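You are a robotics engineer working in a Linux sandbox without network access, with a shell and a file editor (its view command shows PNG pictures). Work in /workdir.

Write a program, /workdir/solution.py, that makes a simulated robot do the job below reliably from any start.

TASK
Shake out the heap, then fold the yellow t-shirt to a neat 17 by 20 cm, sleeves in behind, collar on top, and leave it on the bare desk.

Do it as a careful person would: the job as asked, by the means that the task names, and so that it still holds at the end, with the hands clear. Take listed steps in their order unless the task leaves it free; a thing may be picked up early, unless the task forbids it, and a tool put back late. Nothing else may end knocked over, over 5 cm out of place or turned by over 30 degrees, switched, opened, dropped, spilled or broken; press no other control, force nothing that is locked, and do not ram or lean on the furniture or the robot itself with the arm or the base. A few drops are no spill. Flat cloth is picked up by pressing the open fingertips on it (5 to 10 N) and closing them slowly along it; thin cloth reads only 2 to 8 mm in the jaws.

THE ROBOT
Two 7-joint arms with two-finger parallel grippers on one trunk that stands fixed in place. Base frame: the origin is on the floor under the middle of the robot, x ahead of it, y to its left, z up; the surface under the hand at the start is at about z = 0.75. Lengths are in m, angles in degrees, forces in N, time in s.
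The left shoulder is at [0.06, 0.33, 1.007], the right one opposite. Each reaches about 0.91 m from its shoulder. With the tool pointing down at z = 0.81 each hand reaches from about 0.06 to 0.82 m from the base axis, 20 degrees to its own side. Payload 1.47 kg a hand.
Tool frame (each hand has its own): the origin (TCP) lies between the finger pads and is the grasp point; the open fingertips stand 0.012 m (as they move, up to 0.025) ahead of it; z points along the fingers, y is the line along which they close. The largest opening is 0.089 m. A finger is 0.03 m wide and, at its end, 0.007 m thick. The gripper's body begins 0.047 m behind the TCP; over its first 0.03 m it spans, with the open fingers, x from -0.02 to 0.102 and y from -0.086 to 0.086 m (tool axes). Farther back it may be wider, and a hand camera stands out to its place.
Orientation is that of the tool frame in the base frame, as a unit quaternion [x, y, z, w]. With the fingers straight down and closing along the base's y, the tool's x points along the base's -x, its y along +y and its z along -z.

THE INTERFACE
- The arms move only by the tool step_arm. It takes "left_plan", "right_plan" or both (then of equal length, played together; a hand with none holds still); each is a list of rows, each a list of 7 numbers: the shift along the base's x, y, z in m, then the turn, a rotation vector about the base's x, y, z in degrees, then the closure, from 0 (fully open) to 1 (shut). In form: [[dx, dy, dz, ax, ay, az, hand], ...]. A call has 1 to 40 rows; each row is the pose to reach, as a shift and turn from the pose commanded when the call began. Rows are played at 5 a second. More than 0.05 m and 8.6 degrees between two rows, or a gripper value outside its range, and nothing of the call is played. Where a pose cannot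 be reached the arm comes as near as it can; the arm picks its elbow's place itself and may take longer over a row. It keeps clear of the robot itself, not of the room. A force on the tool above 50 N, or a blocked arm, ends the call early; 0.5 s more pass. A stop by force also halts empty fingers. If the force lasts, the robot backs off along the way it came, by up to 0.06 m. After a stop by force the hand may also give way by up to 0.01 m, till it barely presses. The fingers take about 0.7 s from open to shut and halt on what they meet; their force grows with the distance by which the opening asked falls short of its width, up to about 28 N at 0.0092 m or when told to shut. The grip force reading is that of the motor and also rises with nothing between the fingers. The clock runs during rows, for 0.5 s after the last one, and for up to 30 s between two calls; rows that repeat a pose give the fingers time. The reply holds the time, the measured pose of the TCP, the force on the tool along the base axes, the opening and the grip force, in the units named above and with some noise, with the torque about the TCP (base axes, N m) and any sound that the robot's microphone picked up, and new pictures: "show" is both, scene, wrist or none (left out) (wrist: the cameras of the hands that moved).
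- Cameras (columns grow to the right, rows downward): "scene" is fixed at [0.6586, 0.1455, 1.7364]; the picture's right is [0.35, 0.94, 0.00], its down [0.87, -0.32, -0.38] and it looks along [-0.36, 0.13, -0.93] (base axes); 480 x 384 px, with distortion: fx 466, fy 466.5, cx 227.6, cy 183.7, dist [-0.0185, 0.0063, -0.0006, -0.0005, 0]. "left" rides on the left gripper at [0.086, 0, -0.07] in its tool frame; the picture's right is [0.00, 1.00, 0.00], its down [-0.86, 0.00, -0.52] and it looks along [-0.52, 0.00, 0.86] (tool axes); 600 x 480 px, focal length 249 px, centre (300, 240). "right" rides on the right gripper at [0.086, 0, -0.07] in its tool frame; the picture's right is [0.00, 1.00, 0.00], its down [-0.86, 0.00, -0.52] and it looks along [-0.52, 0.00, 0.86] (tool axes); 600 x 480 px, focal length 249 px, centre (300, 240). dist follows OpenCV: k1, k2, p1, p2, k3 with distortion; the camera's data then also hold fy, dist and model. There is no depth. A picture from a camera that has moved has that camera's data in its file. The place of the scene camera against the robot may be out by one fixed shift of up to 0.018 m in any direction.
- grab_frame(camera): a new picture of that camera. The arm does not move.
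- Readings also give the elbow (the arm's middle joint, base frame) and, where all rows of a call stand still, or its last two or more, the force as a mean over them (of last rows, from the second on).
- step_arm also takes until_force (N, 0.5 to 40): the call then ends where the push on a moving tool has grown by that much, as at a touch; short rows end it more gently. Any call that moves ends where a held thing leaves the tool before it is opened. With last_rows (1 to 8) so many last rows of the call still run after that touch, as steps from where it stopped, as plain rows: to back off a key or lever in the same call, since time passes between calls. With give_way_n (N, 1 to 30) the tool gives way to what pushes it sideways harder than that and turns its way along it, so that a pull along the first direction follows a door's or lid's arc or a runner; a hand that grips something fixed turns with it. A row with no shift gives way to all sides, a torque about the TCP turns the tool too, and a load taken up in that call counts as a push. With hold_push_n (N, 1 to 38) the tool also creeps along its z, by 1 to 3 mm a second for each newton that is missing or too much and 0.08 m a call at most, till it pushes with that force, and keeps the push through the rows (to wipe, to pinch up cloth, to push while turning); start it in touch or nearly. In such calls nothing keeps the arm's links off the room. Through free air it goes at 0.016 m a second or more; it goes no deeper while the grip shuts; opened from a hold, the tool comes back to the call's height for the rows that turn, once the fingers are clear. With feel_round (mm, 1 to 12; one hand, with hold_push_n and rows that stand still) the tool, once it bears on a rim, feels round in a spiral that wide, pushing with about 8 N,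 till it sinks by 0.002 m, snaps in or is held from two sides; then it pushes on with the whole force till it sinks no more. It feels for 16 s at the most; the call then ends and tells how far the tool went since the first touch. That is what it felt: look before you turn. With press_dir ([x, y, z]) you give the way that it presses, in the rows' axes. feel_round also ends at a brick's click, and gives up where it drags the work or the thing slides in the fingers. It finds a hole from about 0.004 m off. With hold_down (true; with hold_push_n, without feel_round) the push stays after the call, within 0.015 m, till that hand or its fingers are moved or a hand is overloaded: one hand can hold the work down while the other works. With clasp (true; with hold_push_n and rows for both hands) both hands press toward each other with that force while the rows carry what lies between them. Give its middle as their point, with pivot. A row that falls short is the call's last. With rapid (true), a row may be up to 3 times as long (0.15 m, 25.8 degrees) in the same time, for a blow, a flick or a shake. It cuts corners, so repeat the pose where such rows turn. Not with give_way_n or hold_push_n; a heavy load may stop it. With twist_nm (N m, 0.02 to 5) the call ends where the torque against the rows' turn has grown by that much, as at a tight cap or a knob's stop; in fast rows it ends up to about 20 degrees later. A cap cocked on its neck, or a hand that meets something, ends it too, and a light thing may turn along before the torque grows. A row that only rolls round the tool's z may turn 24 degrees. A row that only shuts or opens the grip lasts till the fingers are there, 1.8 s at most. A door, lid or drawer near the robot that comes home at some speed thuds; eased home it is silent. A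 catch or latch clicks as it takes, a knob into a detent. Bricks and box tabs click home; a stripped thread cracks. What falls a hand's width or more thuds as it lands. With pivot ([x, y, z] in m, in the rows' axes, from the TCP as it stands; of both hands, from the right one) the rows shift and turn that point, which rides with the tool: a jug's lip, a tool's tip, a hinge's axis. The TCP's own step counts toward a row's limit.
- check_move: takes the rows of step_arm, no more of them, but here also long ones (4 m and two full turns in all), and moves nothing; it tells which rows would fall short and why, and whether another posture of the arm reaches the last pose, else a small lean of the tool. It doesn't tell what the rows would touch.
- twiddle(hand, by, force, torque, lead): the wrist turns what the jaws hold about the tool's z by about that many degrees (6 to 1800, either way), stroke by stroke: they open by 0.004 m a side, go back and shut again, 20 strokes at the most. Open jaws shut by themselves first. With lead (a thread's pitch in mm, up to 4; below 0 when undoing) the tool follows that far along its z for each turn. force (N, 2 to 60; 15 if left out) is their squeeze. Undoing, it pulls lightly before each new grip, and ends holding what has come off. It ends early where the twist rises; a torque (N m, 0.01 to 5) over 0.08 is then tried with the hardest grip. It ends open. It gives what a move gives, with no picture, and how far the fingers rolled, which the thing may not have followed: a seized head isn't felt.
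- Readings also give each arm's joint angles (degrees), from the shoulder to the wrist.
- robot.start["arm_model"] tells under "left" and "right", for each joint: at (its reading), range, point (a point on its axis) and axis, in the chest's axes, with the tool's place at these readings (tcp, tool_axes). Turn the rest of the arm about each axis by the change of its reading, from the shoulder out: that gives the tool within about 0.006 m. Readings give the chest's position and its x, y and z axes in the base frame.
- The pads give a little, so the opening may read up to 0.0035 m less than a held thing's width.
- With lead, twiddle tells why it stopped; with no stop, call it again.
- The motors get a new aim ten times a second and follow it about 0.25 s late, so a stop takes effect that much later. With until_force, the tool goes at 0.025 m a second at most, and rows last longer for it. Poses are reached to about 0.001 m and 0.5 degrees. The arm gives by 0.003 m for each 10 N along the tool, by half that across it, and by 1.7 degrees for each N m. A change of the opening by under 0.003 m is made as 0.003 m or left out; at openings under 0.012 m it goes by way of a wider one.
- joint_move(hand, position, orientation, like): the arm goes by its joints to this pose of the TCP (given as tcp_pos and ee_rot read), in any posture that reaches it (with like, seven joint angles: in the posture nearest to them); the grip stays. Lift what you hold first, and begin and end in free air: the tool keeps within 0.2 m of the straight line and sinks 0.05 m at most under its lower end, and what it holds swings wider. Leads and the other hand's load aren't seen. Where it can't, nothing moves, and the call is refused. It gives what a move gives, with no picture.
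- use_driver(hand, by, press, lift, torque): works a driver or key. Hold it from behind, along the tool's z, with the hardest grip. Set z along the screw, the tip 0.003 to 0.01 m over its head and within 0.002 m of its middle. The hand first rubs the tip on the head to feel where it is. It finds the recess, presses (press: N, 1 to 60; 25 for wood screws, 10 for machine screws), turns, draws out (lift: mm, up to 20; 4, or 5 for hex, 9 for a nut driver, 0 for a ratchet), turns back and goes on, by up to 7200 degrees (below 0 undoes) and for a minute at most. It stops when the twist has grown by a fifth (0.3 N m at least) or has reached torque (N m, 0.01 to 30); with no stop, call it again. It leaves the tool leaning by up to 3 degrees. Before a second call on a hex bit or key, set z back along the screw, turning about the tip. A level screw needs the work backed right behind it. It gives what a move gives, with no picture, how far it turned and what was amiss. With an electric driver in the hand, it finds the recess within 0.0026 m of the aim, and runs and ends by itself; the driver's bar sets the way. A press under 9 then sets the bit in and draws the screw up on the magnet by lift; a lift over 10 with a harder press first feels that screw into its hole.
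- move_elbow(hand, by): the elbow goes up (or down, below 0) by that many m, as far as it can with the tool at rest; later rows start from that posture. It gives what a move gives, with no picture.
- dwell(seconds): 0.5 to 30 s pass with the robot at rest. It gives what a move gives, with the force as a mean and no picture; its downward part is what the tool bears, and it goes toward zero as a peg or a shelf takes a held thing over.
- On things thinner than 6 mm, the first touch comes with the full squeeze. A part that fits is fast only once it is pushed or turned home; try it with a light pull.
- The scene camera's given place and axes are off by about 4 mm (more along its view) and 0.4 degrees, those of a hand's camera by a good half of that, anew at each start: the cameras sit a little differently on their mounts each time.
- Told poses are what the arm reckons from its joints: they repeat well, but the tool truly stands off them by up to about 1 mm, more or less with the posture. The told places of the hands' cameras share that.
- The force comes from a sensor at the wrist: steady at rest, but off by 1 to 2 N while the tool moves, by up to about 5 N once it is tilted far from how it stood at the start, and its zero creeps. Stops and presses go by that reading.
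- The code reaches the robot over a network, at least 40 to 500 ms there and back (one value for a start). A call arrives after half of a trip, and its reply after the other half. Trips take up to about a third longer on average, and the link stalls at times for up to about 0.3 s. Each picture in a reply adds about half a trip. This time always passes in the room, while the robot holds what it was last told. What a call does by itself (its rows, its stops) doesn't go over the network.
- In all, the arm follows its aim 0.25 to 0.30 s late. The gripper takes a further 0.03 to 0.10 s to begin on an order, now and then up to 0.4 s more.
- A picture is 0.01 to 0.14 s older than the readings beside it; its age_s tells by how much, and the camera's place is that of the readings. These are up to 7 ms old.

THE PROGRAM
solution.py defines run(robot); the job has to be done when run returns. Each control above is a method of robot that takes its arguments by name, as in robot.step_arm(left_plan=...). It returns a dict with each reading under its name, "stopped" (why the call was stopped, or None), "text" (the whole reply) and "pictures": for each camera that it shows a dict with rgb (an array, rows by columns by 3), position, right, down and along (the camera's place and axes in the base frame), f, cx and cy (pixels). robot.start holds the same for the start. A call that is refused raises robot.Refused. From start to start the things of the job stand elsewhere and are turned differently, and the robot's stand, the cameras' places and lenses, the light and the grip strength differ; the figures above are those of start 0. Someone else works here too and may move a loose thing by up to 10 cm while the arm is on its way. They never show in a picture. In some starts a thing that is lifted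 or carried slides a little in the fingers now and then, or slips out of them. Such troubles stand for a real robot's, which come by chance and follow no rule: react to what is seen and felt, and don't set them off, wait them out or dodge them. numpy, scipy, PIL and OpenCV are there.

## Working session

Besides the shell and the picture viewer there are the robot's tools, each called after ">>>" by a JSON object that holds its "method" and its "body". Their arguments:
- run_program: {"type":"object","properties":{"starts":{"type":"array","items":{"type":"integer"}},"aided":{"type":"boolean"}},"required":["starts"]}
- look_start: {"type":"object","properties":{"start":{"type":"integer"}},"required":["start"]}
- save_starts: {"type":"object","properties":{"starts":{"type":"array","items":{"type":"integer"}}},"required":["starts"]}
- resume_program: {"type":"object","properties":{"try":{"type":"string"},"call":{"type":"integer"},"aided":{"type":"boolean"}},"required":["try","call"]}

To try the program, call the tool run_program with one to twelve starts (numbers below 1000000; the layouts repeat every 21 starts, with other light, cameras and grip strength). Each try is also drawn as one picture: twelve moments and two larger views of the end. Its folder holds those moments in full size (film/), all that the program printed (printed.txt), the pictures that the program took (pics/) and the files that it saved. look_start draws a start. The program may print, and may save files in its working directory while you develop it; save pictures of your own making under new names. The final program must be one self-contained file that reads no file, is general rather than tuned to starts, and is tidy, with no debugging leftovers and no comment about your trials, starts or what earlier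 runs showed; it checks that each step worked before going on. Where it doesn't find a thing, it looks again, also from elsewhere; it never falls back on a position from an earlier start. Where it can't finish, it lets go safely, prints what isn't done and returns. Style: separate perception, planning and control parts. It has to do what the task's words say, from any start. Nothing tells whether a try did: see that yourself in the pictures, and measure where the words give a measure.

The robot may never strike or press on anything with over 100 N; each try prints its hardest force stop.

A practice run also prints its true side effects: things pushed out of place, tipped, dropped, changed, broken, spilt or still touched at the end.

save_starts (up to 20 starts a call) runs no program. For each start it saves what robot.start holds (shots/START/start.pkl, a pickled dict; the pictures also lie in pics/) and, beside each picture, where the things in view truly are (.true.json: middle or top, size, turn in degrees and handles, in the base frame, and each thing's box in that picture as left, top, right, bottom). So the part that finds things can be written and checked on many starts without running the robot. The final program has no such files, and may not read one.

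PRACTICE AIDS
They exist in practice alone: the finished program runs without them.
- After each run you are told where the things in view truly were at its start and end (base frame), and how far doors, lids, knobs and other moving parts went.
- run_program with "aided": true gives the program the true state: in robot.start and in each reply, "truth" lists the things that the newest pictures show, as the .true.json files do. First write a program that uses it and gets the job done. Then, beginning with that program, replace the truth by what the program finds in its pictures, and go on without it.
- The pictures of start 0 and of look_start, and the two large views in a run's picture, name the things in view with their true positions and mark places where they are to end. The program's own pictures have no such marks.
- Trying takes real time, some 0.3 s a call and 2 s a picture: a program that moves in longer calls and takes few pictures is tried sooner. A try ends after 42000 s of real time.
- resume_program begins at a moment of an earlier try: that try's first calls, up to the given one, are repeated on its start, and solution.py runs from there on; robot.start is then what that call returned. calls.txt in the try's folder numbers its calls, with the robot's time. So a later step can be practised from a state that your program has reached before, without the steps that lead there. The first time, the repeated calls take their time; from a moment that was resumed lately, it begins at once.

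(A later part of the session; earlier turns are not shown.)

```bash
cd /workdir; ls src dev runs; wc -l src/*.py dev/*.py; cat dev/build.sh; cat src/a_head.py src/b_see.py
```

```text
dev:
__pycache__
build.sh
c1.py
c2.py
devhook.py
exp10.py
exp11.py
exp13.py
exp14.py
exp15.py
exp16.py
exp9.py
fake.py
kin.py
lib0.py
looks.py
m1.png
m2.png
mont.py
seg.py
seq.py
sum8.py
t_elbow.py
t_fake.py
t_fit.py
t_hem.py
t_model.py
t_s.py
t_see.py
t_seg.py
tm.py
tr.py
vis0.py

runs:
003_start1
004_start1
004_start15
004_start16
004_start18
005_start106
005_start127
005_start22
005_start43
005_start64
005_start85
006_start22
007_start22
008_start211
008_start232
008_start253
008_start274
008_start295
008_start316
008_start337
008_start358
008_start379
008_start400
008_start421
008_start442
009_start0
009_start10
009_start11
009_start13
009_start14
009_start15
009_start17
009_start20
009_start3
009_start5
009_start7
009_start8
010_start253
010_start276
010_start299
010_start323
010_start346
010_start368
010_start393
010_start399
010_start434
010_start448
010_start480
010_start500
011_start22
012_start22
013_start480
014_start480
015_start480
016_start480
017_start480

src:
a_head.py
b_fit.py
b_see.py
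c_plan.py
d_ctl.py
    41 src/a_head.py
   137 src/b_fit.py
   178 src/b_see.py
   162 src/c_plan.py
   118 src/d_ctl.py
    12 dev/c1.py
    11 dev/c2.py
    36 dev/devhook.py
   145 dev/exp10.py
   110 dev/exp11.py
   106 dev/exp13.py
   145 dev/exp14.py
   140 dev/exp15.py
   110 dev/exp16.py
    14 dev/exp9.py
    46 dev/fake.py
    39 dev/kin.py
   116 dev/lib0.py
    14 dev/looks.py
    15 dev/mont.py
    23 dev/seg.py
    10 dev/seq.py
    18 dev/sum8.py
    18 dev/t_elbow.py
     7 dev/t_fake.py
    24 dev/t_fit.py
    12 dev/t_hem.py
    22 dev/t_model.py
    10 dev/t_s.py
    28 dev/t_see.py
    13 dev/t_seg.py
    10 dev/tm.py
    11 dev/tr.py
    24 dev/vis0.py
  1925 total
cd /workdir; cat src/a_head.py src/b_see.py src/b_fit.py src/c_plan.py src/d_ctl.py "$@" > solution.py
"""Shake out a heaped t-shirt and fold it on the desk, sleeves behind, collar on top."""
from collections import namedtuple

import cv2
import numpy as np
from scipy import ndimage, optimize
from scipy.spatial.transform import Rotation

HANDS = ('left', 'right')
SIDE = {'left': 1, 'right': -1}
DESK_Z = 0.75
UP = np.array([0.0, 0.0, 1.0])


class Setback(Exception):
    """A step did not work; the job goes on from a new look at the desk."""


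def unit(v):
    v = np.asarray(v, float)
    return v / (np.linalg.norm(v) + 1e-12)


def heading(v):
    return float(np.degrees(np.arctan2(v[1], v[0])))


def direction(degrees):
    return np.array([np.cos(np.radians(degrees)), np.sin(np.radians(degrees))])


def left_of(v):
    return np.array([-v[1], v[0]])


def above(xy, height):
    return np.array([xy[0], xy[1], DESK_Z + height])


def other(hand):
    return 'right' if hand == 'left' else 'left'


# ---------------------------------------------------------------- perception

CELL = 0.002                    # the top view's grid: rows run along x, columns along y
GRID_CORNER = np.array([0.1, -0.6])
GRID_SHAPE = (500, 850)
OWN_GRIPPER = np.array([(0, 330), (110, 330), (165, 262), (215, 262), (215, 395), (385, 395), (385, 262),
                        (435, 262), (490, 330), (600, 330), (600, 480), (0, 480)])


def to_cell(xy):
    return (np.asarray(xy)[..., :2] - GRID_CORNER) / CELL


def to_desk(cell):
    return np.asarray(cell) * CELL + GRID_CORNER


def disc(radius):
    size = 2 * int(round(radius / CELL)) + 1
    return cv2.getStructuringElement(cv2.MORPH_ELLIPSE, (size, size))


def morph(mask, operation, radius):
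    return cv2.morphologyEx(mask.astype(np.uint8), operation, disc(radius)) > 0


def largest(mask):
    labels, count = ndimage.label(mask)
    return labels == 1 + np.argmax(np.bincount(labels.ravel())[1:]) if count else mask


def local_mean(values, where, radius, default):
    def blur(image):
        small = cv2.resize(image.astype(np.float32), None, fx=0.2, fy=0.2, interpolation=cv2.INTER_AREA)
        return cv2.resize(cv2.GaussianBlur(small, (0, 0), 0.2 * radius / CELL), GRID_SHAPE[::-1])
    return (blur(values * where) + 0.01 * default) / (blur(where) + 0.01)


def pixel_of(picture, points):
    rays = points - picture['position']
    depth = np.maximum(rays @ picture['along'], 1e-3)
    return (picture['cx'] + picture['f'] * (rays @ picture['right']) / depth,
            picture['cy'] + picture['f'] * (rays @ picture['down']) / depth)


class TopView:
    """A hand camera's picture laid onto the plane of the desk, as colour ratios that shade barely changes."""

    def __init__(self, picture, height=0.003):
        cells = to_desk(np.moveaxis(np.indices(GRID_SHAPE), 0, -1))
        points = np.dstack([cells, np.full(GRID_SHAPE, DESK_Z + height)])
        columns, rows = (c.astype(np.float32) for c in pixel_of(picture, points))
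        clear = np.ones(picture['rgb'].shape[:2], np.uint8)
        cv2.fillPoly(clear, [OWN_GRIPPER], 0)
        self.seen = morph(cv2.remap(clear, columns, rows, cv2.INTER_NEAREST), cv2.MORPH_ERODE, 0.006)
        self.rgb = cv2.remap(np.ascontiguousarray(picture['rgb']), columns, rows, cv2.INTER_LINEAR)
        red, green, blue = np.log(cv2.GaussianBlur(self.rgb.astype(np.float32), (0, 0), 1.0) + 3).transpose(2, 0, 1)
        self.yellow = (red + green) / 2 - blue
        self.redness = red - green
        self.light = green
        self.camera = np.array(picture['position'])


class Cloth:
    """The shirt's outline and print in one top view."""

    def __init__(self, mask, printed):
        self.mask = mask
        self.area = mask.sum() * CELL ** 2
        self.points = to_desk(np.argwhere(mask))
        self.centre = self.points.mean(0)
        self.print_area = printed.sum() * CELL ** 2
        self.printed = printed
        contour = max(cv2.findContours(mask.astype(np.uint8), cv2.RETR_EXTERNAL, cv2.CHAIN_APPROX_NONE)[0], key=len)
        self.outline = to_desk(contour[:, 0, ::-1])

    def covers(self, xy):
        cell = np.clip(np.round(to_cell(xy)).astype(int), 0, np.array(GRID_SHAPE) - 1)
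        return self.mask[cell[..., 0], cell[..., 1]]


def find_cloth(view, region=None):
    """The shirt is the large patch that is a good deal yellower than the wood round it."""
    region = view.seen if region is None else view.seen & region
    if not region.any():
        return None
    region = region & (view.light > np.percentile(view.light[region], 75) - 1.4)
    yellow = np.where(region, view.yellow, -1).astype(np.float32)
    solid = cv2.erode(cv2.GaussianBlur(yellow, (0, 0), 1.5), disc(0.012))
    peak = np.sort(solid, axis=None)[-int(0.0015 / CELL ** 2)]
    core = largest(morph(yellow > peak - 0.12, cv2.MORPH_OPEN, 0.004))
    if not core.any():
        return None
    level = np.median(yellow[core])
    distance = ndimage.distance_transform_edt(~core) * CELL
    around = yellow[region & (distance > 0.02) & (distance < 0.15) & (yellow < level - 0.15)]
    if around.size < 500:
        return None
    wood = np.percentile(around, 75)
    if level - wood < 0.2:
        return None
    threshold = wood + 0.5 * (level - wood)
    for _ in range(4):
        plain = morph(yellow > threshold, cv2.MORPH_OPEN, 0.004)
        labels, _ = ndimage.label(morph(plain, cv2.MORPH_DILATE, 0.004))
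        plain &= labels == np.bincount(labels[core]).argmax()
        if not plain.any():
            return None
        bare = region & (yellow < threshold) & ~ndimage.binary_fill_holes(morph(plain, cv2.MORPH_DILATE, 0.006))
        local_wood = local_mean(np.maximum(yellow, wood - 0.15), bare, 0.025, wood)
        threshold = local_wood + max(0.13, 0.42 * np.median((yellow - local_wood)[plain]))
    redness = np.median(view.redness[plain])
    coloured = (view.yellow < wood - 0.3) | (view.redness > redness + 0.25)
    hull = ndimage.binary_fill_holes(morph(plain, cv2.MORPH_CLOSE, 0.02))
    inked = coloured & hull & ~plain
    mask = ndimage.binary_fill_holes(morph(plain | (morph(inked, cv2.MORPH_DILATE, 0.006) & hull),
                                           cv2.MORPH_CLOSE, 0.003))
    printed = mask & ((view.redness < redness - 0.3) | (view.redness > redness + 0.25))
    return Cloth(largest(mask), morph(printed, cv2.MORPH_OPEN, 0.002)) if plain.sum() * CELL ** 2 > 0.006 else None


def first_edge(views, cloth, axis, sign, band):
    """Goes from the shirt along x (axis 0) or y (axis 1) to the first straight edge that runs through a band."""
    low, high = np.clip(np.round((np.array(band) - GRID_CORNER[1 - axis]) / CELL).astype(int), 0, None)
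    strength = np.zeros(GRID_SHAPE[axis])
    hidden = np.moveaxis(morph(cloth.mask, cv2.MORPH_DILATE, 0.03), axis, 0)[:, low:high]
    for view in views:
        seen = np.moveaxis(morph(view.seen, cv2.MORPH_ERODE, 0.008), axis, 0)[:, low:high] & ~hidden
        change = sum(weight * np.abs(ndimage.gaussian_filter(channel, 1.5, order=(1 - axis, axis)))
                     for weight, channel in ((1, view.yellow), (1, view.redness), (0.5, view.light)))
        change = np.moveaxis(change, axis, 0)[:, low:high]
        rows = np.flatnonzero(seen.sum(1) * CELL > 0.08)
        median = np.ma.median(np.ma.array(change[rows], mask=~seen[rows]), axis=1)
        strength[rows] = np.maximum(strength[rows], median)
    ahead = np.arange(int(to_cell(cloth.centre)[axis]), GRID_SHAPE[axis] if sign > 0 else -1, sign)
    strong = np.flatnonzero(strength[ahead] > 0.045)
    if not strong.size:
        return None
    near = ahead[strong[0]:strong[0] + 6]
    return float(GRID_CORNER[axis] + CELL * near[np.argmax(strength[near])])


class Desk:
    """The desk's edges, and how far each place is from the things that stand on it or from the wall at its end."""

    def __init__(self, views, near, far, left):
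        self.near, self.far, self.left = near, far, left
        x, y = np.moveaxis(to_desk(np.moveaxis(np.indices(GRID_SHAPE), 0, -1)), -1, 0)
        self.top = (x > near + 0.004) & (x < far - 0.004) & (y < left - 0.004)
        self.surround = (x > near - 0.03) & (x < far + 0.02) & (y < left)
        bare = np.zeros(GRID_SHAPE, bool)
        for view in views:
            top = self.top & view.seen
            wood = top & (view.yellow > np.percentile(view.yellow[top], 60) - 0.12)
            even = top & (ndimage.gaussian_gradient_magnitude(view.yellow, 2) < 0.014)
            labels, count = ndimage.label(morph(even, cv2.MORPH_OPEN, 0.006))
            share = ndimage.mean(wood, labels, np.arange(count + 1))
            bare |= wood | ((share > 0.3)[labels] & (labels > 0))
        strip = (x > near + 0.004) & (x < far - 0.004)
        self.things = morph(strip & ~bare, cv2.MORPH_OPEN, 0.03)
        self.things |= self.things[int(to_cell((far - 0.03, 0))[0])] & (x >= far - 0.03)
        self.things |= y > left
        self._clearance = ndimage.distance_transform_edt(~self.things) * CELL

    def clearance(self, xy):
        cell = np.clip(np.round(to_cell(xy)).astype(int), 0, np.array(GRID_SHAPE) - 1)
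        return self._clearance[cell[..., 0], cell[..., 1]]


def find_edges(views, cloth):
    """The desk's near, far and left edge round the shirt; None for one that is not in view."""
    x, y = cloth.centre
    near = first_edge(views, cloth, 0, -1, (y - 0.3, y + 0.1))
    far = first_edge(views, cloth, 0, 1, (y - 0.2, y + 0.1))
    left = first_edge(views, cloth, 1, 1, (near or x - 0.1, far or x + 0.25))
    return near, far, left
```

```bash
cd /workdir; cat src/b_fit.py
```

```text
# The flat shirt in its own axes: along it from the hem toward the collar, then across it.
HALF_OUTLINE = np.array([(0, 0.146), (0.208, 0.145), (0.197, 0.184), (0.27, 0.232), (0.338, 0.125),
                         (0.378, 0.046), (0.366, 0.02)])
OUTLINE = np.vstack([HALF_OUTLINE, HALF_OUTLINE[::-1] * (1, -1)])
SHIRT_MIDDLE = np.array([0.19, 0.0])


class DistanceField:
    """Signed distance to the edge of a mask, below zero inside it."""

    def __init__(self, mask, corner):
        self.corner = np.asarray(corner)
        outside, inside = ndimage.distance_transform_edt(~mask), ndimage.distance_transform_edt(mask)
        self.field = CELL * np.where(mask, 0.5 - inside, outside - 0.5)

    @classmethod
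    def of_polygon(cls, polygon, margin=0.4):
        corner = polygon.min(0) - margin
        mask = np.zeros(((polygon.max(0) + margin - corner) / CELL).astype(int), np.uint8)
        cv2.fillPoly(mask, [np.round((polygon - corner)[:, ::-1] / CELL).astype(np.int32)], 1)
        return cls(mask > 0, corner)

    def __call__(self, points, order=1):
        cells = np.moveaxis((points - self.corner) / CELL, -1, 0)
        return ndimage.map_coordinates(self.field, cells, order=order, mode='nearest')


def resample(polygon, count):
    closed = np.vstack([polygon, polygon[:1]])
    along = np.r_[0, np.cumsum(np.linalg.norm(np.diff(closed, axis=0), axis=1))]
    stations = np.linspace(0, along[-1], count, endpoint=False)
    return np.column_stack([np.interp(stations, along, closed[:, i]) for i in (0, 1)])


SHIRT_FIELD = DistanceField.of_polygon(OUTLINE)
SHIRT_RIM = resample(OUTLINE, 90)


class Lie:
    """How the shirt lies: place and heading of its main part, and at most one crease over which the rest is turned."""

    def __init__(self, numbers):
        self.numbers = np.asarray(numbers, float)
        self.middle = self.numbers[:2]
        self.along = direction(np.degrees(self.numbers[2]))
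        self.across = left_of(self.along)
        self.creased = len(numbers) > 3
        if self.creased:
            self.normal, self.offset = direction(np.degrees(self.numbers[3])), self.numbers[4]
        self.error = self.worst = np.inf

    def beyond(self, xy):
        """How far a place on the desk lies past the crease."""
        return xy @ self.normal - self.offset if self.creased else np.full(np.shape(xy)[:-1], -np.inf)

    def mirrored(self, xy):
        return xy - 2 * self.beyond(xy)[..., None] * self.normal

    def spread(self, own):
        """Where a point of the shirt would lie with the crease opened."""
        return self.middle + (np.asarray(own) - SHIRT_MIDDLE) @ np.array([self.along, self.across])

    def place(self, own):
        xy = self.spread(own)
        return np.where(self.beyond(xy)[..., None] > 0, self.mirrored(xy), xy) if self.creased else xy

    def own(self, xy):
        return (xy - self.middle) @ np.array([self.along, self.across]).T + SHIRT_MIDDLE

    def layers(self, xy):
        """Signed distances from a place on the desk to the main part and to the turned part."""
        main = SHIRT_FIELD(self.own(xy))
        return main, SHIRT_FIELD(self.own(self.mirrored(xy))) if self.creased else np.full(main.shape, np.inf)

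    def misfit(self, rim, field):
        return np.r_[np.maximum(self.beyond(rim), np.minimum(*self.layers(rim))),
                     np.maximum(0, field(self.place(SHIRT_RIM)))]


def rated(fit):
    lie = Lie(fit.x)
    lie.error, lie.worst = float(np.sqrt(np.mean(fit.fun ** 2))), float(np.abs(fit.fun).max())
    return lie


def first_guesses(cloth, rim, crease, count):
    """The best few places and headings of the shirt on a coarse grid, for one crease or none."""
    steps = np.arange(-0.16, 0.161, 0.02)
    middles = cloth.centre + np.stack(np.meshgrid(steps, steps), -1).reshape(-1, 2)
    sides = [rim[::2]]
    if crease:
        turned = Lie([0, 0, 0, *crease])
        middles = middles[turned.beyond(middles) < 0.01]
        sides = [rim[turned.beyond(rim) < -0.015][::2]]
        sides.append(turned.mirrored(sides[0]))
    guesses = []
    for angle in np.radians(np.arange(0, 360, 10)):
        lie = Lie([0, 0, angle])
        gaps = np.min([SHIRT_FIELD(lie.own(side - middles[:, None]), order=0) for side in sides], axis=0)
        costs = np.minimum(np.abs(gaps), 0.04).mean(1)
        guesses.append((costs.min(), [*middles[costs.argmin()], angle, *crease]))
    return [numbers for _, numbers in sorted(guesses)[:count]]


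def fit_lie(cloth, creased):
    """The lie of a flat or of a once creased shirt whose outline is nearest to the one seen."""
    rim, field = resample(cloth.outline, 110), DistanceField(cloth.mask, GRID_CORNER)
    creases = [()]
    if creased:
        hull = cv2.approxPolyDP(cv2.convexHull(rim.astype(np.float32)), 0.012, True)[:, 0].astype(float)
        sides = sorted(zip(hull, np.roll(hull, -1, 0)), key=lambda side: -np.linalg.norm(side[1] - side[0]))[:4]
        normals = [left_of(unit(b - a)) * np.sign(left_of(b - a) @ (a - cloth.centre)) for a, b in sides]
        creases = [(np.radians(heading(n)), (rim @ n).max() - 0.004) for n in normals]
    fits = [optimize.least_squares(lambda numbers: Lie(numbers).misfit(rim, field), guess, loss='cauchy',
                                   f_scale=0.01, x_scale=[1, 1, 5, 5, 1][:len(guess)], max_nfev=25)
            for crease in creases for guess in first_guesses(cloth, rim, crease, 6)]
    return rated(min(fits, key=lambda fit: fit.cost))


def fit_hem(cloth, half_width=0.146, sides=0.16):
    """The lie whose hem and lower sides are nearest to the outline seen, whatever the rest of the shirt does."""
    field = DistanceField(cloth.mask, GRID_CORNER)
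    side = np.column_stack([np.linspace(0.015, sides, 12), np.full(12, half_width)])
    hem = np.column_stack([np.zeros(16), np.linspace(0.015 - half_width, half_width - 0.015, 16)])
    template = np.vstack([side, hem, side * (1, -1)])
    guesses = []
    for angle in np.radians(np.arange(0, 360, 5)):
        lie = Lie([0, 0, angle])
        along, across = lie.own(cloth.outline).T
        lower = across[along < along.min() + 0.1]
        guess = [*lie.spread((along.min() + 0.004 + SHIRT_MIDDLE[0], (lower.min() + lower.max()) / 2)), angle]
        guesses.append((np.abs(field(Lie(guess).spread(template))).mean(), guess))
    fits = [optimize.least_squares(lambda numbers: field(Lie(numbers).spread(template)), guess, loss='soft_l1',
                                   f_scale=0.004, x_scale=[1, 1, 5]) for _, guess in sorted(guesses)[:6]]
    return rated(min(fits, key=lambda fit: fit.cost))
```

```bash
cd /workdir; cat src/c_plan.py src/d_ctl.py
```

```text
# ---------------------------------------------------------------- planning

FINGER = 0.024          # fingertips ahead of the TCP while the jaws are half shut
SHOULDER = {hand: np.array([0.06, 0.33 * SIDE[hand], 1.007]) for hand in HANDS}
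ARM_LENGTH, WRIST_OFFSET, TOOL_LENGTH = 0.649, 0.076, 0.247


class Pose(namedtuple('Pose', 'tip yaw tilt roll', defaults=[0.0])):
    """Fingertip place; the hand's camera faces yaw, its fingers lean that way by tilt and to the left by roll."""

    @property
    def rotation(self):
        return Rotation.from_euler('xyz', [180 + self.roll, -self.tilt, self.yaw], degrees=True)

    @property
    def tcp(self):
        return self.tip - self.rotation.apply([0, 0, FINGER])

    def shifted(self, by):
        return self._replace(tip=self.tip + by)

    def toward(self, goal, share):
        return Pose(*(a + (b - a) * share for a, b in zip(self, goal)))


def extension(hand, tip, yaw, tilts):
    """How far the arm is stretched at a fingertip place, for each of several tilts."""
    lean = np.radians(tilts)[:, None]
    fingers = np.sin(lean) * np.r_[direction(yaw), 0] - np.cos(lean) * UP
    wrist = tip - (FINGER + TOOL_LENGTH) * fingers - SHOULDER[hand]
    axial = (wrist * fingers).sum(1)
    return np.hypot(axial, np.sqrt(np.maximum((wrist ** 2).sum(1) - axial ** 2, 0)) - WRIST_OFFSET)


def outward(hand, tip):
    return heading(tip[:2] - SHOULDER[hand][:2])


def tilts_at(tip):
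    return np.arange(-25, min(85, 50 + 150 * (tip[2] - DESK_Z)) + 1, 2.5)


def reaching(hand, tip, yaw=None, tilt=0):
    """The pose at a fingertip place whose lean is nearest to tilt, with the arm neither stretched nor cramped."""
    yaw = outward(hand, tip) if yaw is None else yaw
    tilts = tilts_at(tip)
    stretch = extension(hand, tip, yaw, tilts)
    strain = np.maximum(0, np.maximum(stretch - (ARM_LENGTH - 0.035), 0.25 - stretch))
    return Pose(np.asarray(tip, float), yaw, tilts[np.argmin(strain + 2e-4 * np.abs(tilts - tilt))])


def reach_margin(hand, tip):
    return ARM_LENGTH - extension(hand, tip, outward(hand, tip), tilts_at(tip)).min()


def reaching_both(tips):
    """Poses for two hands side by side, turned so little toward each other that their cameras stay apart."""
    yaws = {hand: outward(hand, tip) for hand, tip in tips.items()}
    room = 30 + 500 * max(0, np.linalg.norm(tips['left'] - tips['right']) - 0.22)
    excess = max(0, yaws['right'] - yaws['left'] - room)
    ease = {hand: np.clip(reach_margin(hand, tip), 0.01, 0.3) ** 2 for hand, tip in tips.items()}
    return {hand: reaching(hand, tip, yaws[hand] + SIDE[hand] * excess * ease[hand] / sum(ease.values()))
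            for hand, tip in tips.items()}


def park_pose(desk, hand):
    y = min(0.6, desk.left - 0.19) if hand == 'left' else -0.36
    return Pose(np.array([0.33, y, DESK_Z + 0.37]), 0, 10)


def look_pose(desk, hand, xy, height=0.42):
    """Puts the hand's camera over a place, with the fingers outside the picture of it."""
    yaw = 0 if hand == 'left' else outward(hand, xy)
    x, y = xy - 0.3 * height * direction(yaw)
    return reaching(hand, above((max(0.24, x), min(y, desk.left - 0.16)), height), yaw, 20)


def jutting_corners(cloth):
    """Pinch places just inside the corners that jut out of the cloth, with the share of cloth round each."""
    kernel = disc(0.045).astype(np.float32)
    share = cv2.filter2D(cloth.mask.astype(np.float32), -1, kernel / kernel.sum())
    shares = share[tuple(np.round(to_cell(cloth.outline)).astype(int).T)]
    corners = []
    for i in np.argsort(shares):
        if all(np.linalg.norm(cloth.outline[i] - tip) > 0.05 for tip, _ in corners) and len(corners) < 8:
            corners.append((cloth.outline[i], shares[i]))
    return [(inside_of(cloth, tip), share) for tip, share in corners]


def inside_of(cloth, tip, depth=0.02):
    near = cloth.points[np.linalg.norm(cloth.points - tip, axis=1) < 0.04]
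    return tip + depth * unit(near.mean(0) - tip)


def choose_corner(desk, cloth, tried):
    """The hand and the place for a first hold on a crumpled shirt."""
    def cost(choice):
        hand, (xy, share) = choice
        return (share + 5 * max(0, 0.17 - desk.clearance(xy)) + 10 * max(0, 0.04 - reach_margin(hand, above(xy, 0)))
                + 0.05 * (hand == 'right') + 0.2 * sum(np.linalg.norm(xy - t) < 0.03 for t in tried))
    hand, (xy, _) = min(((hand, corner) for hand in HANDS for corner in jutting_corners(cloth)), key=cost)
    return hand, xy


def best_place(desk, xs, need):
    """The (x, y) for which need(x, y) -> (fingertip places by hand, cloth places) leaves most reach and room."""
    def score(place):
        tips, cloth = need(*place)
        reach = min(reach_margin(hand, tip) for hand, tip in tips)
        room = min(min(desk.clearance(tip) - 0.11 for _, tip in tips if tip[2] < DESK_Z + 0.18),
                   min(desk.left - 0.13 - tip[1] for _, tip in tips), desk.clearance(np.array(cloth)).min() - 0.02)
        return min(reach, room, 0.04) + 0.1 * (min(reach, 0.2) + min(room, 0.08))
    return np.array(max(((x, y) for x in xs for y in np.arange(desk.left - 0.85, desk.left - 0.2, 0.015)), key=score))


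def trail_track(hand, middle):
    """Fingertip places that lower the hanging shirt along the desk, its free end toward the other hand."""
    return [above(middle + (0, SIDE[hand] * aside), height)
            for aside, height in ((-0.17, 0.50), (-0.13, 0.42), (0.17, 0.12), (0.25, 0.06))]


def trail_place(desk, hand):
    def need(x, y):
        tips = [(hand, tip) for tip in trail_track(hand, np.array([x, y]))]
        tips += [(other(hand), above((x + dx, y - 0.13 * SIDE[hand]), 0)) for dx in (-0.06, 0.06)]
        return tips, [(x + dx, y + dy) for dx in (-0.1, 0.1) for dy in (-0.22, 0, 0.22)]
    return best_place(desk, desk.near + np.array([0.15, 0.18, 0.21]), need)


def pair_tips(middle, height, span):
    return {hand: above(middle + (0, SIDE[hand] * span / 2), height) for hand in HANDS}


def pair_poses(middle, height, span):
    return reaching_both(pair_tips(middle, height, span))


def laying_track(end, way, length):
    """(middle, height) of two hands that lay a hanging sheet down moving along x, way being +1 or -1."""
    return [(end - (way * back, 0), height) for back, height in
            ((length + 0.03, length + 0.04), (length - 0.02, length - 0.05), (0.06, 0.04), (0, 0.012))]


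def laying_place(desk, x, way, length, span, half_width):
    def need(x, y):
        tips = [item for middle, height in laying_track(np.array([x, y]), way, length)
                for item in pair_tips(middle, height, span).items()]
        return tips, [(x - way * back, y + side * aside) for side in (-1, 1)
                      for back, aside in ((0, half_width), (0.1, half_width), (length, 0.13))]
    return best_place(desk, [x], need)


def sheet_place(desk):
    """Where the hands end that lay down the shirt held by two far corners, so that both reach it afterwards."""
    def need(x, y):
        tips = [item for middle, height in laying_track(np.array([x, y]), -1, 0.26)
                for item in pair_tips(middle, height, 0.4).items()]
        tips += [(hand, above((x + 0.23, y - 0.02 * SIDE[hand]), 0)) for hand in HANDS]
        return tips, [(x + ahead, y + side * aside) for side in (-1, 1) for ahead, aside in ((0.1, 0.2), (0.25, 0.12))]
    return best_place(desk, desk.near + np.array([0.01, 0.03]), need)


# ---------------------------------------------------------------- control

FULL_OPENING = 0.089
OPEN, SHUT = 0.0, 1.0


class ArmModel:
    """Finds the joint angles that reach a pose with the elbow up."""

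    ELBOW_UP = np.radians([0, 0, 0, 100, 0, 80, 0])

    def __init__(self, start, hand):
        model, chest = start['arm_model'][hand], np.array(start['chest position'])
        self.at = np.radians(model['at'])
        self.limits = np.radians(model['range'])
        self.points = np.array(model['point']) + chest
        self.axes = np.array([unit(axis) for axis in model['axis']])
        self.tcp = np.array(model['tcp']) + chest
        self.tool = Rotation.from_matrix(np.array(model['tool_axes']).T).as_matrix()

    def forward(self, angles):
        turns = Rotation.from_rotvec(self.axes * (angles - self.at)[:, None]).as_matrix()
        turn, shift, points, axes = np.eye(3), np.zeros(3), [], []
        for point, axis, step in zip(self.points, self.axes, turns):
            points.append(turn @ point + shift)
            axes.append(turn @ axis)
            shift = turn @ (point - step @ point) + shift
            turn = turn @ step
        return turn @ self.tcp + shift, turn @ self.tool, np.array(points), np.array(axes)

    def posture(self, pose):
        angles, goal, goal_turn = self.ELBOW_UP.copy(), pose.tcp, pose.rotation.as_matrix()
        for _ in range(40):
            tcp, turn, points, axes = self.forward(angles)
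            error = np.r_[goal - tcp, 0.3 * Rotation.from_matrix(goal_turn @ turn.T).as_rotvec()]
            jacobian = np.vstack([np.cross(axes, tcp - points).T, 0.3 * axes.T])
            inverse = jacobian.T @ np.linalg.inv(jacobian @ jacobian.T + 1e-4 * np.eye(6))
            upright = -0.3 * angles[2] * np.eye(7)[2]
            step = inverse @ error + (np.eye(7) - inverse @ jacobian) @ upright
            angles = np.clip(angles + step * min(1, 0.4 / (np.abs(step).max() + 1e-9)), *self.limits.T)
        return np.degrees(angles)


class Hands:
    """Both arms: smooth moves between poses, pinching, letting go."""

    def __init__(self, robot):
        self.robot = robot
        self.reading = robot.start
        self.models = {h: ArmModel(robot.start, h) for h in HANDS}
        self.grip = {h: SHUT if self.width(h) < 0.015 else OPEN for h in HANDS}

    def width(self, hand):
        return self.reading[hand + '_gripper_width']

    def force(self, hand):
        return np.array(self.reading[hand + '_wrist_force'])

    def pose(self, hand):
        turn = Rotation.from_quat(self.reading[hand + '_ee_rot'])
        roll, pitch, yaw = turn.as_euler('xyz', degrees=True)
        return Pose(self.reading[hand + '_tcp_pos'] + turn.apply([0, 0, FINGER]), yaw, -pitch, roll % 360 - 180)

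    def holds(self, hand):
        return self.grip[hand] == SHUT and self.width(hand) > 0.0005

    def picture(self, hand):
        return self.robot.grab_frame(camera=hand)['pictures'][hand]

    def _row(self, hand, pose, grip):
        shift = pose.tcp - self.reading[hand + '_tcp_pos']
        turn = pose.rotation * Rotation.from_quat(self.reading[hand + '_ee_rot']).inv()
        return [float(v) for v in (*shift, *turn.as_rotvec(degrees=True), grip)]

    def step(self, plans, **options):
        self.reading = self.robot.step_arm(**{h + '_plan': rows for h, rows in plans.items()}, **options)
        for hand, rows in plans.items():
            self.grip[hand] = rows[-1][6]
        return self.reading['stopped']

    def move(self, *waypoints, grip=None, stride=0.04, rapid=False, **options):
        """Goes through waypoints ({hand: Pose}); raises Setback if it is stopped or falls short."""
        here = {h: self.pose(h) for h in HANDS if any(h in w for w in waypoints)}
        grips = {h: self.grip[h] if grip is None else grip for h in here}
        turn_stride, track = (24 if rapid else 8.2), []
        for waypoint in waypoints:
            there = {**here, **waypoint}
            rows = max(max(np.linalg.norm(there[h].tcp - here[h].tcp) / stride,
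                           np.abs(np.subtract(there[h][1:], here[h][1:])).sum() / turn_stride) for h in here)
            rows = max(1, int(np.ceil(rows)))
            track += [{h: here[h].toward(there[h], i / rows) for h in here} for i in range(1, rows + 1)]
            here = there
        for first in range(0, len(track), 40):
            part = track[first:first + 40]
            stopped = self.step({h: [self._row(h, row[h], grips[h]) for row in part] for h in here},
                                rapid=rapid, **options)
            if 'until_force' in options:
                return stopped
            missed = max(np.linalg.norm(self.pose(h).tip - part[-1][h].tip) for h in here)
            if stopped or missed > 0.02:
                raise Setback(stopped or 'a pose was out of reach')
        return None

    def straighten(self, hand, pose):
        """Takes the arm by its joints to the elbow-up posture at a pose in free air."""
        self.reading = self.robot.joint_move(
            hand=hand, position=pose.tcp.tolist(), orientation=pose.rotation.as_quat().tolist(),
            like=self.models[hand].posture(pose).tolist())

    def raise_straight(self, height):
        """Takes both hands straight up to a height over the desk, whichever way they are turned."""
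        rise = {h: max(0.0, DESK_Z + height - self.pose(h).tip[2]) for h in HANDS}
        rows = int(np.ceil(max(rise.values()) / 0.04))
        if rows:
            self.step({h: [[0, 0, rise[h] * i / rows, 0, 0, 0, self.grip[h]] for i in range(1, rows + 1)]
                       for h in HANDS})
```

```bash
cd /workdir; cat dev/devhook.py dev/exp10.py
```

```text
import time,os,pickle,traceback,builtins,numpy as np
T0=time.time()
def log(*a):
    with open('log.txt','a') as f: builtins.print(*a,file=f)
def startno(): return int(os.getcwd().split('start')[-1].split('_')[0])
def runno(): return int(os.path.basename(os.getcwd()).split('_')[0])
class Spy:
    """wraps robot, logs every call"""
    def __init__(s,r): s._r=r; s.start=r.start; s.Refused=r.Refused; s.truth={}; s.n=0; s._see(r.start)
    def _see(s,r):
        for t in r.get('truth') or []: s.truth[t['name']]=t
    @property
    def shirt(s): return s.truth.get('yellow t-shirt')
    def __getattr__(s,k):
        f=getattr(s._r,k)
        def g(**kw):
            r=f(**kw); s.n+=1; s._see(r)
            who=[x.name for x in traceback.extract_stack()[:-1] if x.filename.endswith('solution.py') or 'exp' in x.filename]
            if 'left_tcp_pos' in r and k!='grab_frame':
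                log(f"#{s.n} [{time.time()-T0:.0f}] t={r['time_s']} {'/'.join(who[-4:-1])}",*[f"{h[0]}:{r[h+'_tcp_pos']} F{r[h+'_wrist_force']} w{r[h+'_gripper_width']} g{r[h+'_grip_force']} q{[round(x) for x in r[h+'_joint angles']]}" for h in ('left','right') if h+'_plan' in kw or kw.get('hand')==h])
                ex=[l for l in r['text'].split('\n') if l.strip() and not l.startswith(('left_','right_','chest','time_s','left joints','right joints'))]
                if ex: log('   TEXT',[e[:300] for e in ex])
            else:
                log(f"#{s.n} {k} {kw.get('camera')}",{k:v for k,v in (s.shirt or {}).items() if k in('own_corners','neck','lies_open','top_z')} if r.get('truth') else '')
            return r
        return g
def guard(f,robot):
    try: f(Spy(robot))
    except Exception: log(traceback.format_exc()); builtins.print('EXC',traceback.format_exc().strip().split('\n')[-1][:150])
CEN={0:(.515,.094),1:(.515,-.106),2:(.515,-.106),5:(.465,.244),7:(.615,.094),8:(.415,.194),10:(.715,-.106),11:(.515,.294),13:(.565,.144),14:(.515,-.006),15:(.565,-.056),16:(.565,-.056),17:(.665,-.056),18:(.565,-.106)}
def known_desk(G,n=None):
    from scipy import ndimage
    cx,cy=CEN.get((startno() if n is None else n)%21,(.665,-.156)); D=G['Desk'].__new__(G['Desk']); D.near,D.far,D.left=cx-.223,cx+.223,cy+.64
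    x,y=np.moveaxis(G['to_desk'](np.moveaxis(np.indices(G['GRID_SHAPE']),0,-1)),-1,0); u,v=x-D.near,y-cy
    D.top=(x>D.near+.004)&(x<D.far-.004)&(y<D.left-.004); D.surround=(x>D.near-.03)&(x<D.far+.02)&(y<D.left)
    D.things=(y>D.left)|(v<-.4)|((u>.27)&(v<-.087)); D._clearance=ndimage.distance_transform_edt(~D.things)*G['CELL']; return D


import sys; sys.path.insert(0,'/workdir/dev')
from devhook import *
class Job:
    def __init__(self, robot):
        self.robot=robot; self.hands=Hands(robot); self.desk=None; self.var=dict(opening=0.035,close='a'); self.k=0
    def survey(self):
        H=self.hands
        H.raise_straight(0.36)
        y=min(H.pose('left').tip[1],0.4)-0.04
        H.straighten('right',Pose(np.array([0.33,-0.36,1.12]),0,10))
        H.straighten('left',Pose(np.array([0.42,y,1.2]),0,20))
        views=[TopView(H.picture('left'))]
        cloth=find_cloth(views[0]); x,y=cloth.centre
        for dy in (-0.5,-0.2):
            H.move({'left':reaching('left',above((max(0.24,x-0.07),y+dy),0.45),0,20)},stride=0.048)
            views.append(TopView(H.picture('left')))
        cloth=find_cloth(views[-1]); e=find_edges(views,cloth); log('EDGES',e)
        self.desk=Desk(views,*e)
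    def travel(self,goals,grip=None):
        H=self.hands; ways=[]
        here={h:H.pose(h) for h in goals}
        far=max(np.linalg.norm((here[h].tip-goals[h].tip)[:2]) for h in goals)
        if far>0.03:
            for P in (here,goals):
                w={h:reaching(h,above(p.tip,0.18),p.yaw,p.tilt) for h,p in P.items() if p.tip[2]<DESK_Z+0.17}
                if w: ways.append(w if P is here else {**goals,**w})
        H.move(*ways,goals,grip=grip,stride=0.048)
    def look(self,xy,hand='left',park=True,height=0.42,tag=''):
        H=self.hands; goals={hand:look_pose(self.desk,hand,xy,height)}
        if park: goals[other(hand)]=park_pose(self.desk,other(hand))
        self.travel(goals)
        H.move({hand:goals[hand]},grip=OPEN) if H.grip[hand]!=OPEN else None
        for h in goals:
            off=np.abs(H.models[h].posture(goals[h])-H.reading[h+'_joint angles'])
            if off.max()>45: log('POSTURE',h,off.round()); H.straighten(h,goals[h])
        pic=H.picture(hand); view=TopView(pic); self.k+=1
        pickle.dump((pic,self.robot.shirt,self.robot.n),open(f'look{self.k:02d}_{tag}.pkl','wb'))
        cloth=find_cloth(view,self.desk.surround)
        if cloth is None: raise Setback('no shirt')
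        return cloth
    def pinch(self,poses):
        H=self.hands; g=1-self.var['opening']/FULL_OPENING
        self.travel({h:p.shifted(0.02*UP) for h,p in poses.items()},grip=g)
        for h,p in poses.items():
            if not H.move({h:p.shifted(-0.008*UP)},until_force=3,stride=0.014): log('NOTOUCH')
        v=self.var['close']; nar=1-0.013/FULL_OPENING
        if v=='a': H.step({h:[[0]*6+[x] for x in (g+(nar-g)/3,g+(nar-g)*2/3,nar,1.0)] for h in poses},hold_push_n=7)
        elif v=='b':
            H.step({h:[[0]*6+[x] for x in ((g+nar)/2,nar)] for h in poses},hold_push_n=7)
            H.step({h:[[0,0,0.004,0,0,0,1.0]]+[[0,0,0.005,0,0,0,1.0]] for h in poses})
        elif v=='c': H.step({h:[[0]*6+[1.0]] for h in poses},hold_push_n=6)
        H.move({h:reaching(h,above(p.tip,0.06),p.yaw,p.tilt) for h,p in poses.items()},stride=0.02)
        if not all(H.holds(h) for h in poses): raise Setback('missed')
    def let_go(self,hands):
        H=self.hands; g=0.55
        H.move({h:H.pose(h) for h in hands},grip=g)
        H.move({h:reaching(h,H.pose(h).tip+0.07*UP,H.pose(h).yaw,H.pose(h).tilt) for h in hands})
    def shake(self,hands,way=0):
        H=self.hands
        H.step({h:[[x*way,0,z,0,0,0,1.0] for x,z in ((0.04,-0.10),(0,0),(0.04,-0.10),(0,0),(0,0),(0,0),(0,0))] for h in hands},rapid=True)
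        if not all(H.holds(h) for h in hands): raise Setback('lost in shake')
    def stretch(self,middle,height,span,limit):
        H=self.hands
        P=pair_poses(middle,height,span+0.04)
        at=lambda s:{h:P[h]._replace(tip=t) for h,t in pair_tips(middle,height,s).items()}
        H.move(at(span),at(span),at(span))
        pull=lambda:(H.force('right')-H.force('left'))[1]/2
        zero=pull(); T=[]
        while span<limit:
            span+=0.012; H.move(at(span),at(span)); T.append(round(pull()-zero,2))
            if pull()-zero>0.9: break
        log('STRETCH',round(span,3),T)
        if not all(H.holds(h) for h in HANDS): raise Setback('lost in stretch')
        return span
    def lay(self,end,way,length,span):
        tr=[pair_poses(m,h,span) for m,h in laying_track(end,way,length)]
        self.hands.move(tr[0],tr[0],tr[0]); self.hands.move(*tr[1:],stride=self.var.get('stride',0.045))
        self.let_go(HANDS)
    def open_out(self,cloth):
        H=self.hands; D=self.desk
        hand,xy=choose_corner(D,cloth,self.tried); self.tried.append(xy); log('CORNER',hand,xy)
        if hand=='right': self.travel({'left':park_pose(D,'left')})
        self.pinch({hand:reaching(hand,above(xy,0.002))})
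        for turn in range(4):
            mid=trail_place(D,hand); track=[reaching(hand,t) for t in trail_track(hand,mid)]; log('TRAIL',hand,mid)
            p=H.pose(hand)
            if turn==0: H.move({hand:reaching(hand,above(p.tip[:2]+(0,-0.04*SIDE[hand]),0.3))},{hand:reaching(hand,above(mid+(0,0.05*SIDE[hand]),0.56),tilt=20)})
            else: H.move({hand:reaching(hand,above(mid+(0,0.05*SIDE[hand]),0.56),tilt=20),other(hand):park_pose(D,other(hand))})
            self.shake([hand])
            H.move(*[{hand:t} for t in track],stride=0.045)
            free=other(hand)
            cloth=self.look(mid-(0,0.13*SIDE[hand]),free,park=False,height=0.33,tag='rope')
            held=H.pose(hand).tip[:2]
            tip=cloth.outline[np.argmax(np.linalg.norm(cloth.outline-held,axis=1))]; xy=inside_of(cloth,tip)
            span=np.linalg.norm(xy-held); log('FAR',xy,span)
            self.pinch({free:reaching(free,above(xy,0.002))})
            end=sheet_place(D); log('END',end)
            hang=end+(0.14,0)
            H.move(pair_poses(hang,0.2,span-0.04))
            span=self.stretch(hang,0.42,span-0.04,0.46)
            if span>=self.var.get('minspan',0.38) and turn>=self.var.get('minturn',0) or turn==3: break
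            H.move({hand:H.pose(hand)},grip=OPEN); hand=free
        self.shake(HANDS,1)
        self.lay(end,-1,0.26,span)
        return end+(0.13,0)
    def by_shoulders(self,lie,cloth,half,way):
        H=self.hands; D=self.desk
        a=np.interp(half,HALF_OUTLINE[:2:-1,1],HALF_OUTLINE[:2:-1,0])-0.02
        pts=sorted([lie.place((a,s*half)) for s in (1,-1)],key=lambda p:-p[1])
        for i,p in enumerate(pts):
            f=DistanceField(cloth.mask,GRID_CORNER); d=f(cloth.points); ok=cloth.points[(d<-0.013)&(d>-0.022)]
            pts[i]=ok[np.argmin(np.linalg.norm(ok-p,axis=1))]
        span=np.linalg.norm(pts[0]-pts[1]); log('SHOULDERS',pts,span,[reach_margin(h,above(p,0)) for h,p in zip(HANDS,pts)])
        self.pinch(reaching_both({h:above(p,0.002) for h,p in zip(HANDS,pts)}))
        L=a
        end=laying_place(D,D.near+(0.025+L if way>0 else D.far-D.near-0.04-L),way,L,2*half-0.02,0.215); log('END',end)
        hang=np.array([max(0.36,D.near+0.15),end[1]])
        H.move(reaching_both({h:above(p,0.2) for h,p in zip(HANDS,pts)}))
        span=self.stretch(hang,0.48,span-0.05,2*half+0.04)
        self.shake(HANDS,1)
        self.lay(end,way,L,span)
        return np.array([(D.near+D.far)/2,end[1]])
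def job(robot):
    J=Job(robot); n=startno()//21; J.tried=[]
    J.var.update(opening=(0.035,0.027)[n%2],close='abc'[n%3],minturn=(n//2)%2); log('VAR',J.var)
    J.survey(); D=J.desk
    xy=np.array([(D.near+D.far)/2,D.left-0.3]); lays=0; halves=[0.085,0.115,0.15,0.18]
    for it in range(9):
        try:
            cloth=J.look(xy,tag='state'); xy=cloth.centre
            if cloth.area<0.035: lie=None
            else:
                lie=min((fit_lie(cloth,c) for c in (False,True)),key=lambda l:l.error+0.002*l.creased); log('LIE',lie.numbers.round(3),round(lie.error,4),round(lie.worst,3),'area',round(cloth.area,4),'print',cloth.print_area)
            if lays>=3 or robot._r and J.hands.reading['time_s']>260: break
            T=robot.shirt; N,C,Dd=np.array(T['neck'][:2]),*np.array(T['own_corners'])[2:,:2]
            if lie is not None and lie.error<0.014 and np.linalg.norm(lie.place((0.365,0))-N)<0.05:
                way=(1,-1)[(n//4+lays)%2]; half=halves[(n+lays)%4]; log('LAY',way,half)
                xy=J.by_shoulders(lie,cloth,half,way); lays+=1
            else: xy=J.open_out(cloth)
        except Setback as e:
            log('SETBACK',e); J.let_go(HANDS)
    print('lays',lays)
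def run(robot): guard(job,robot)
```

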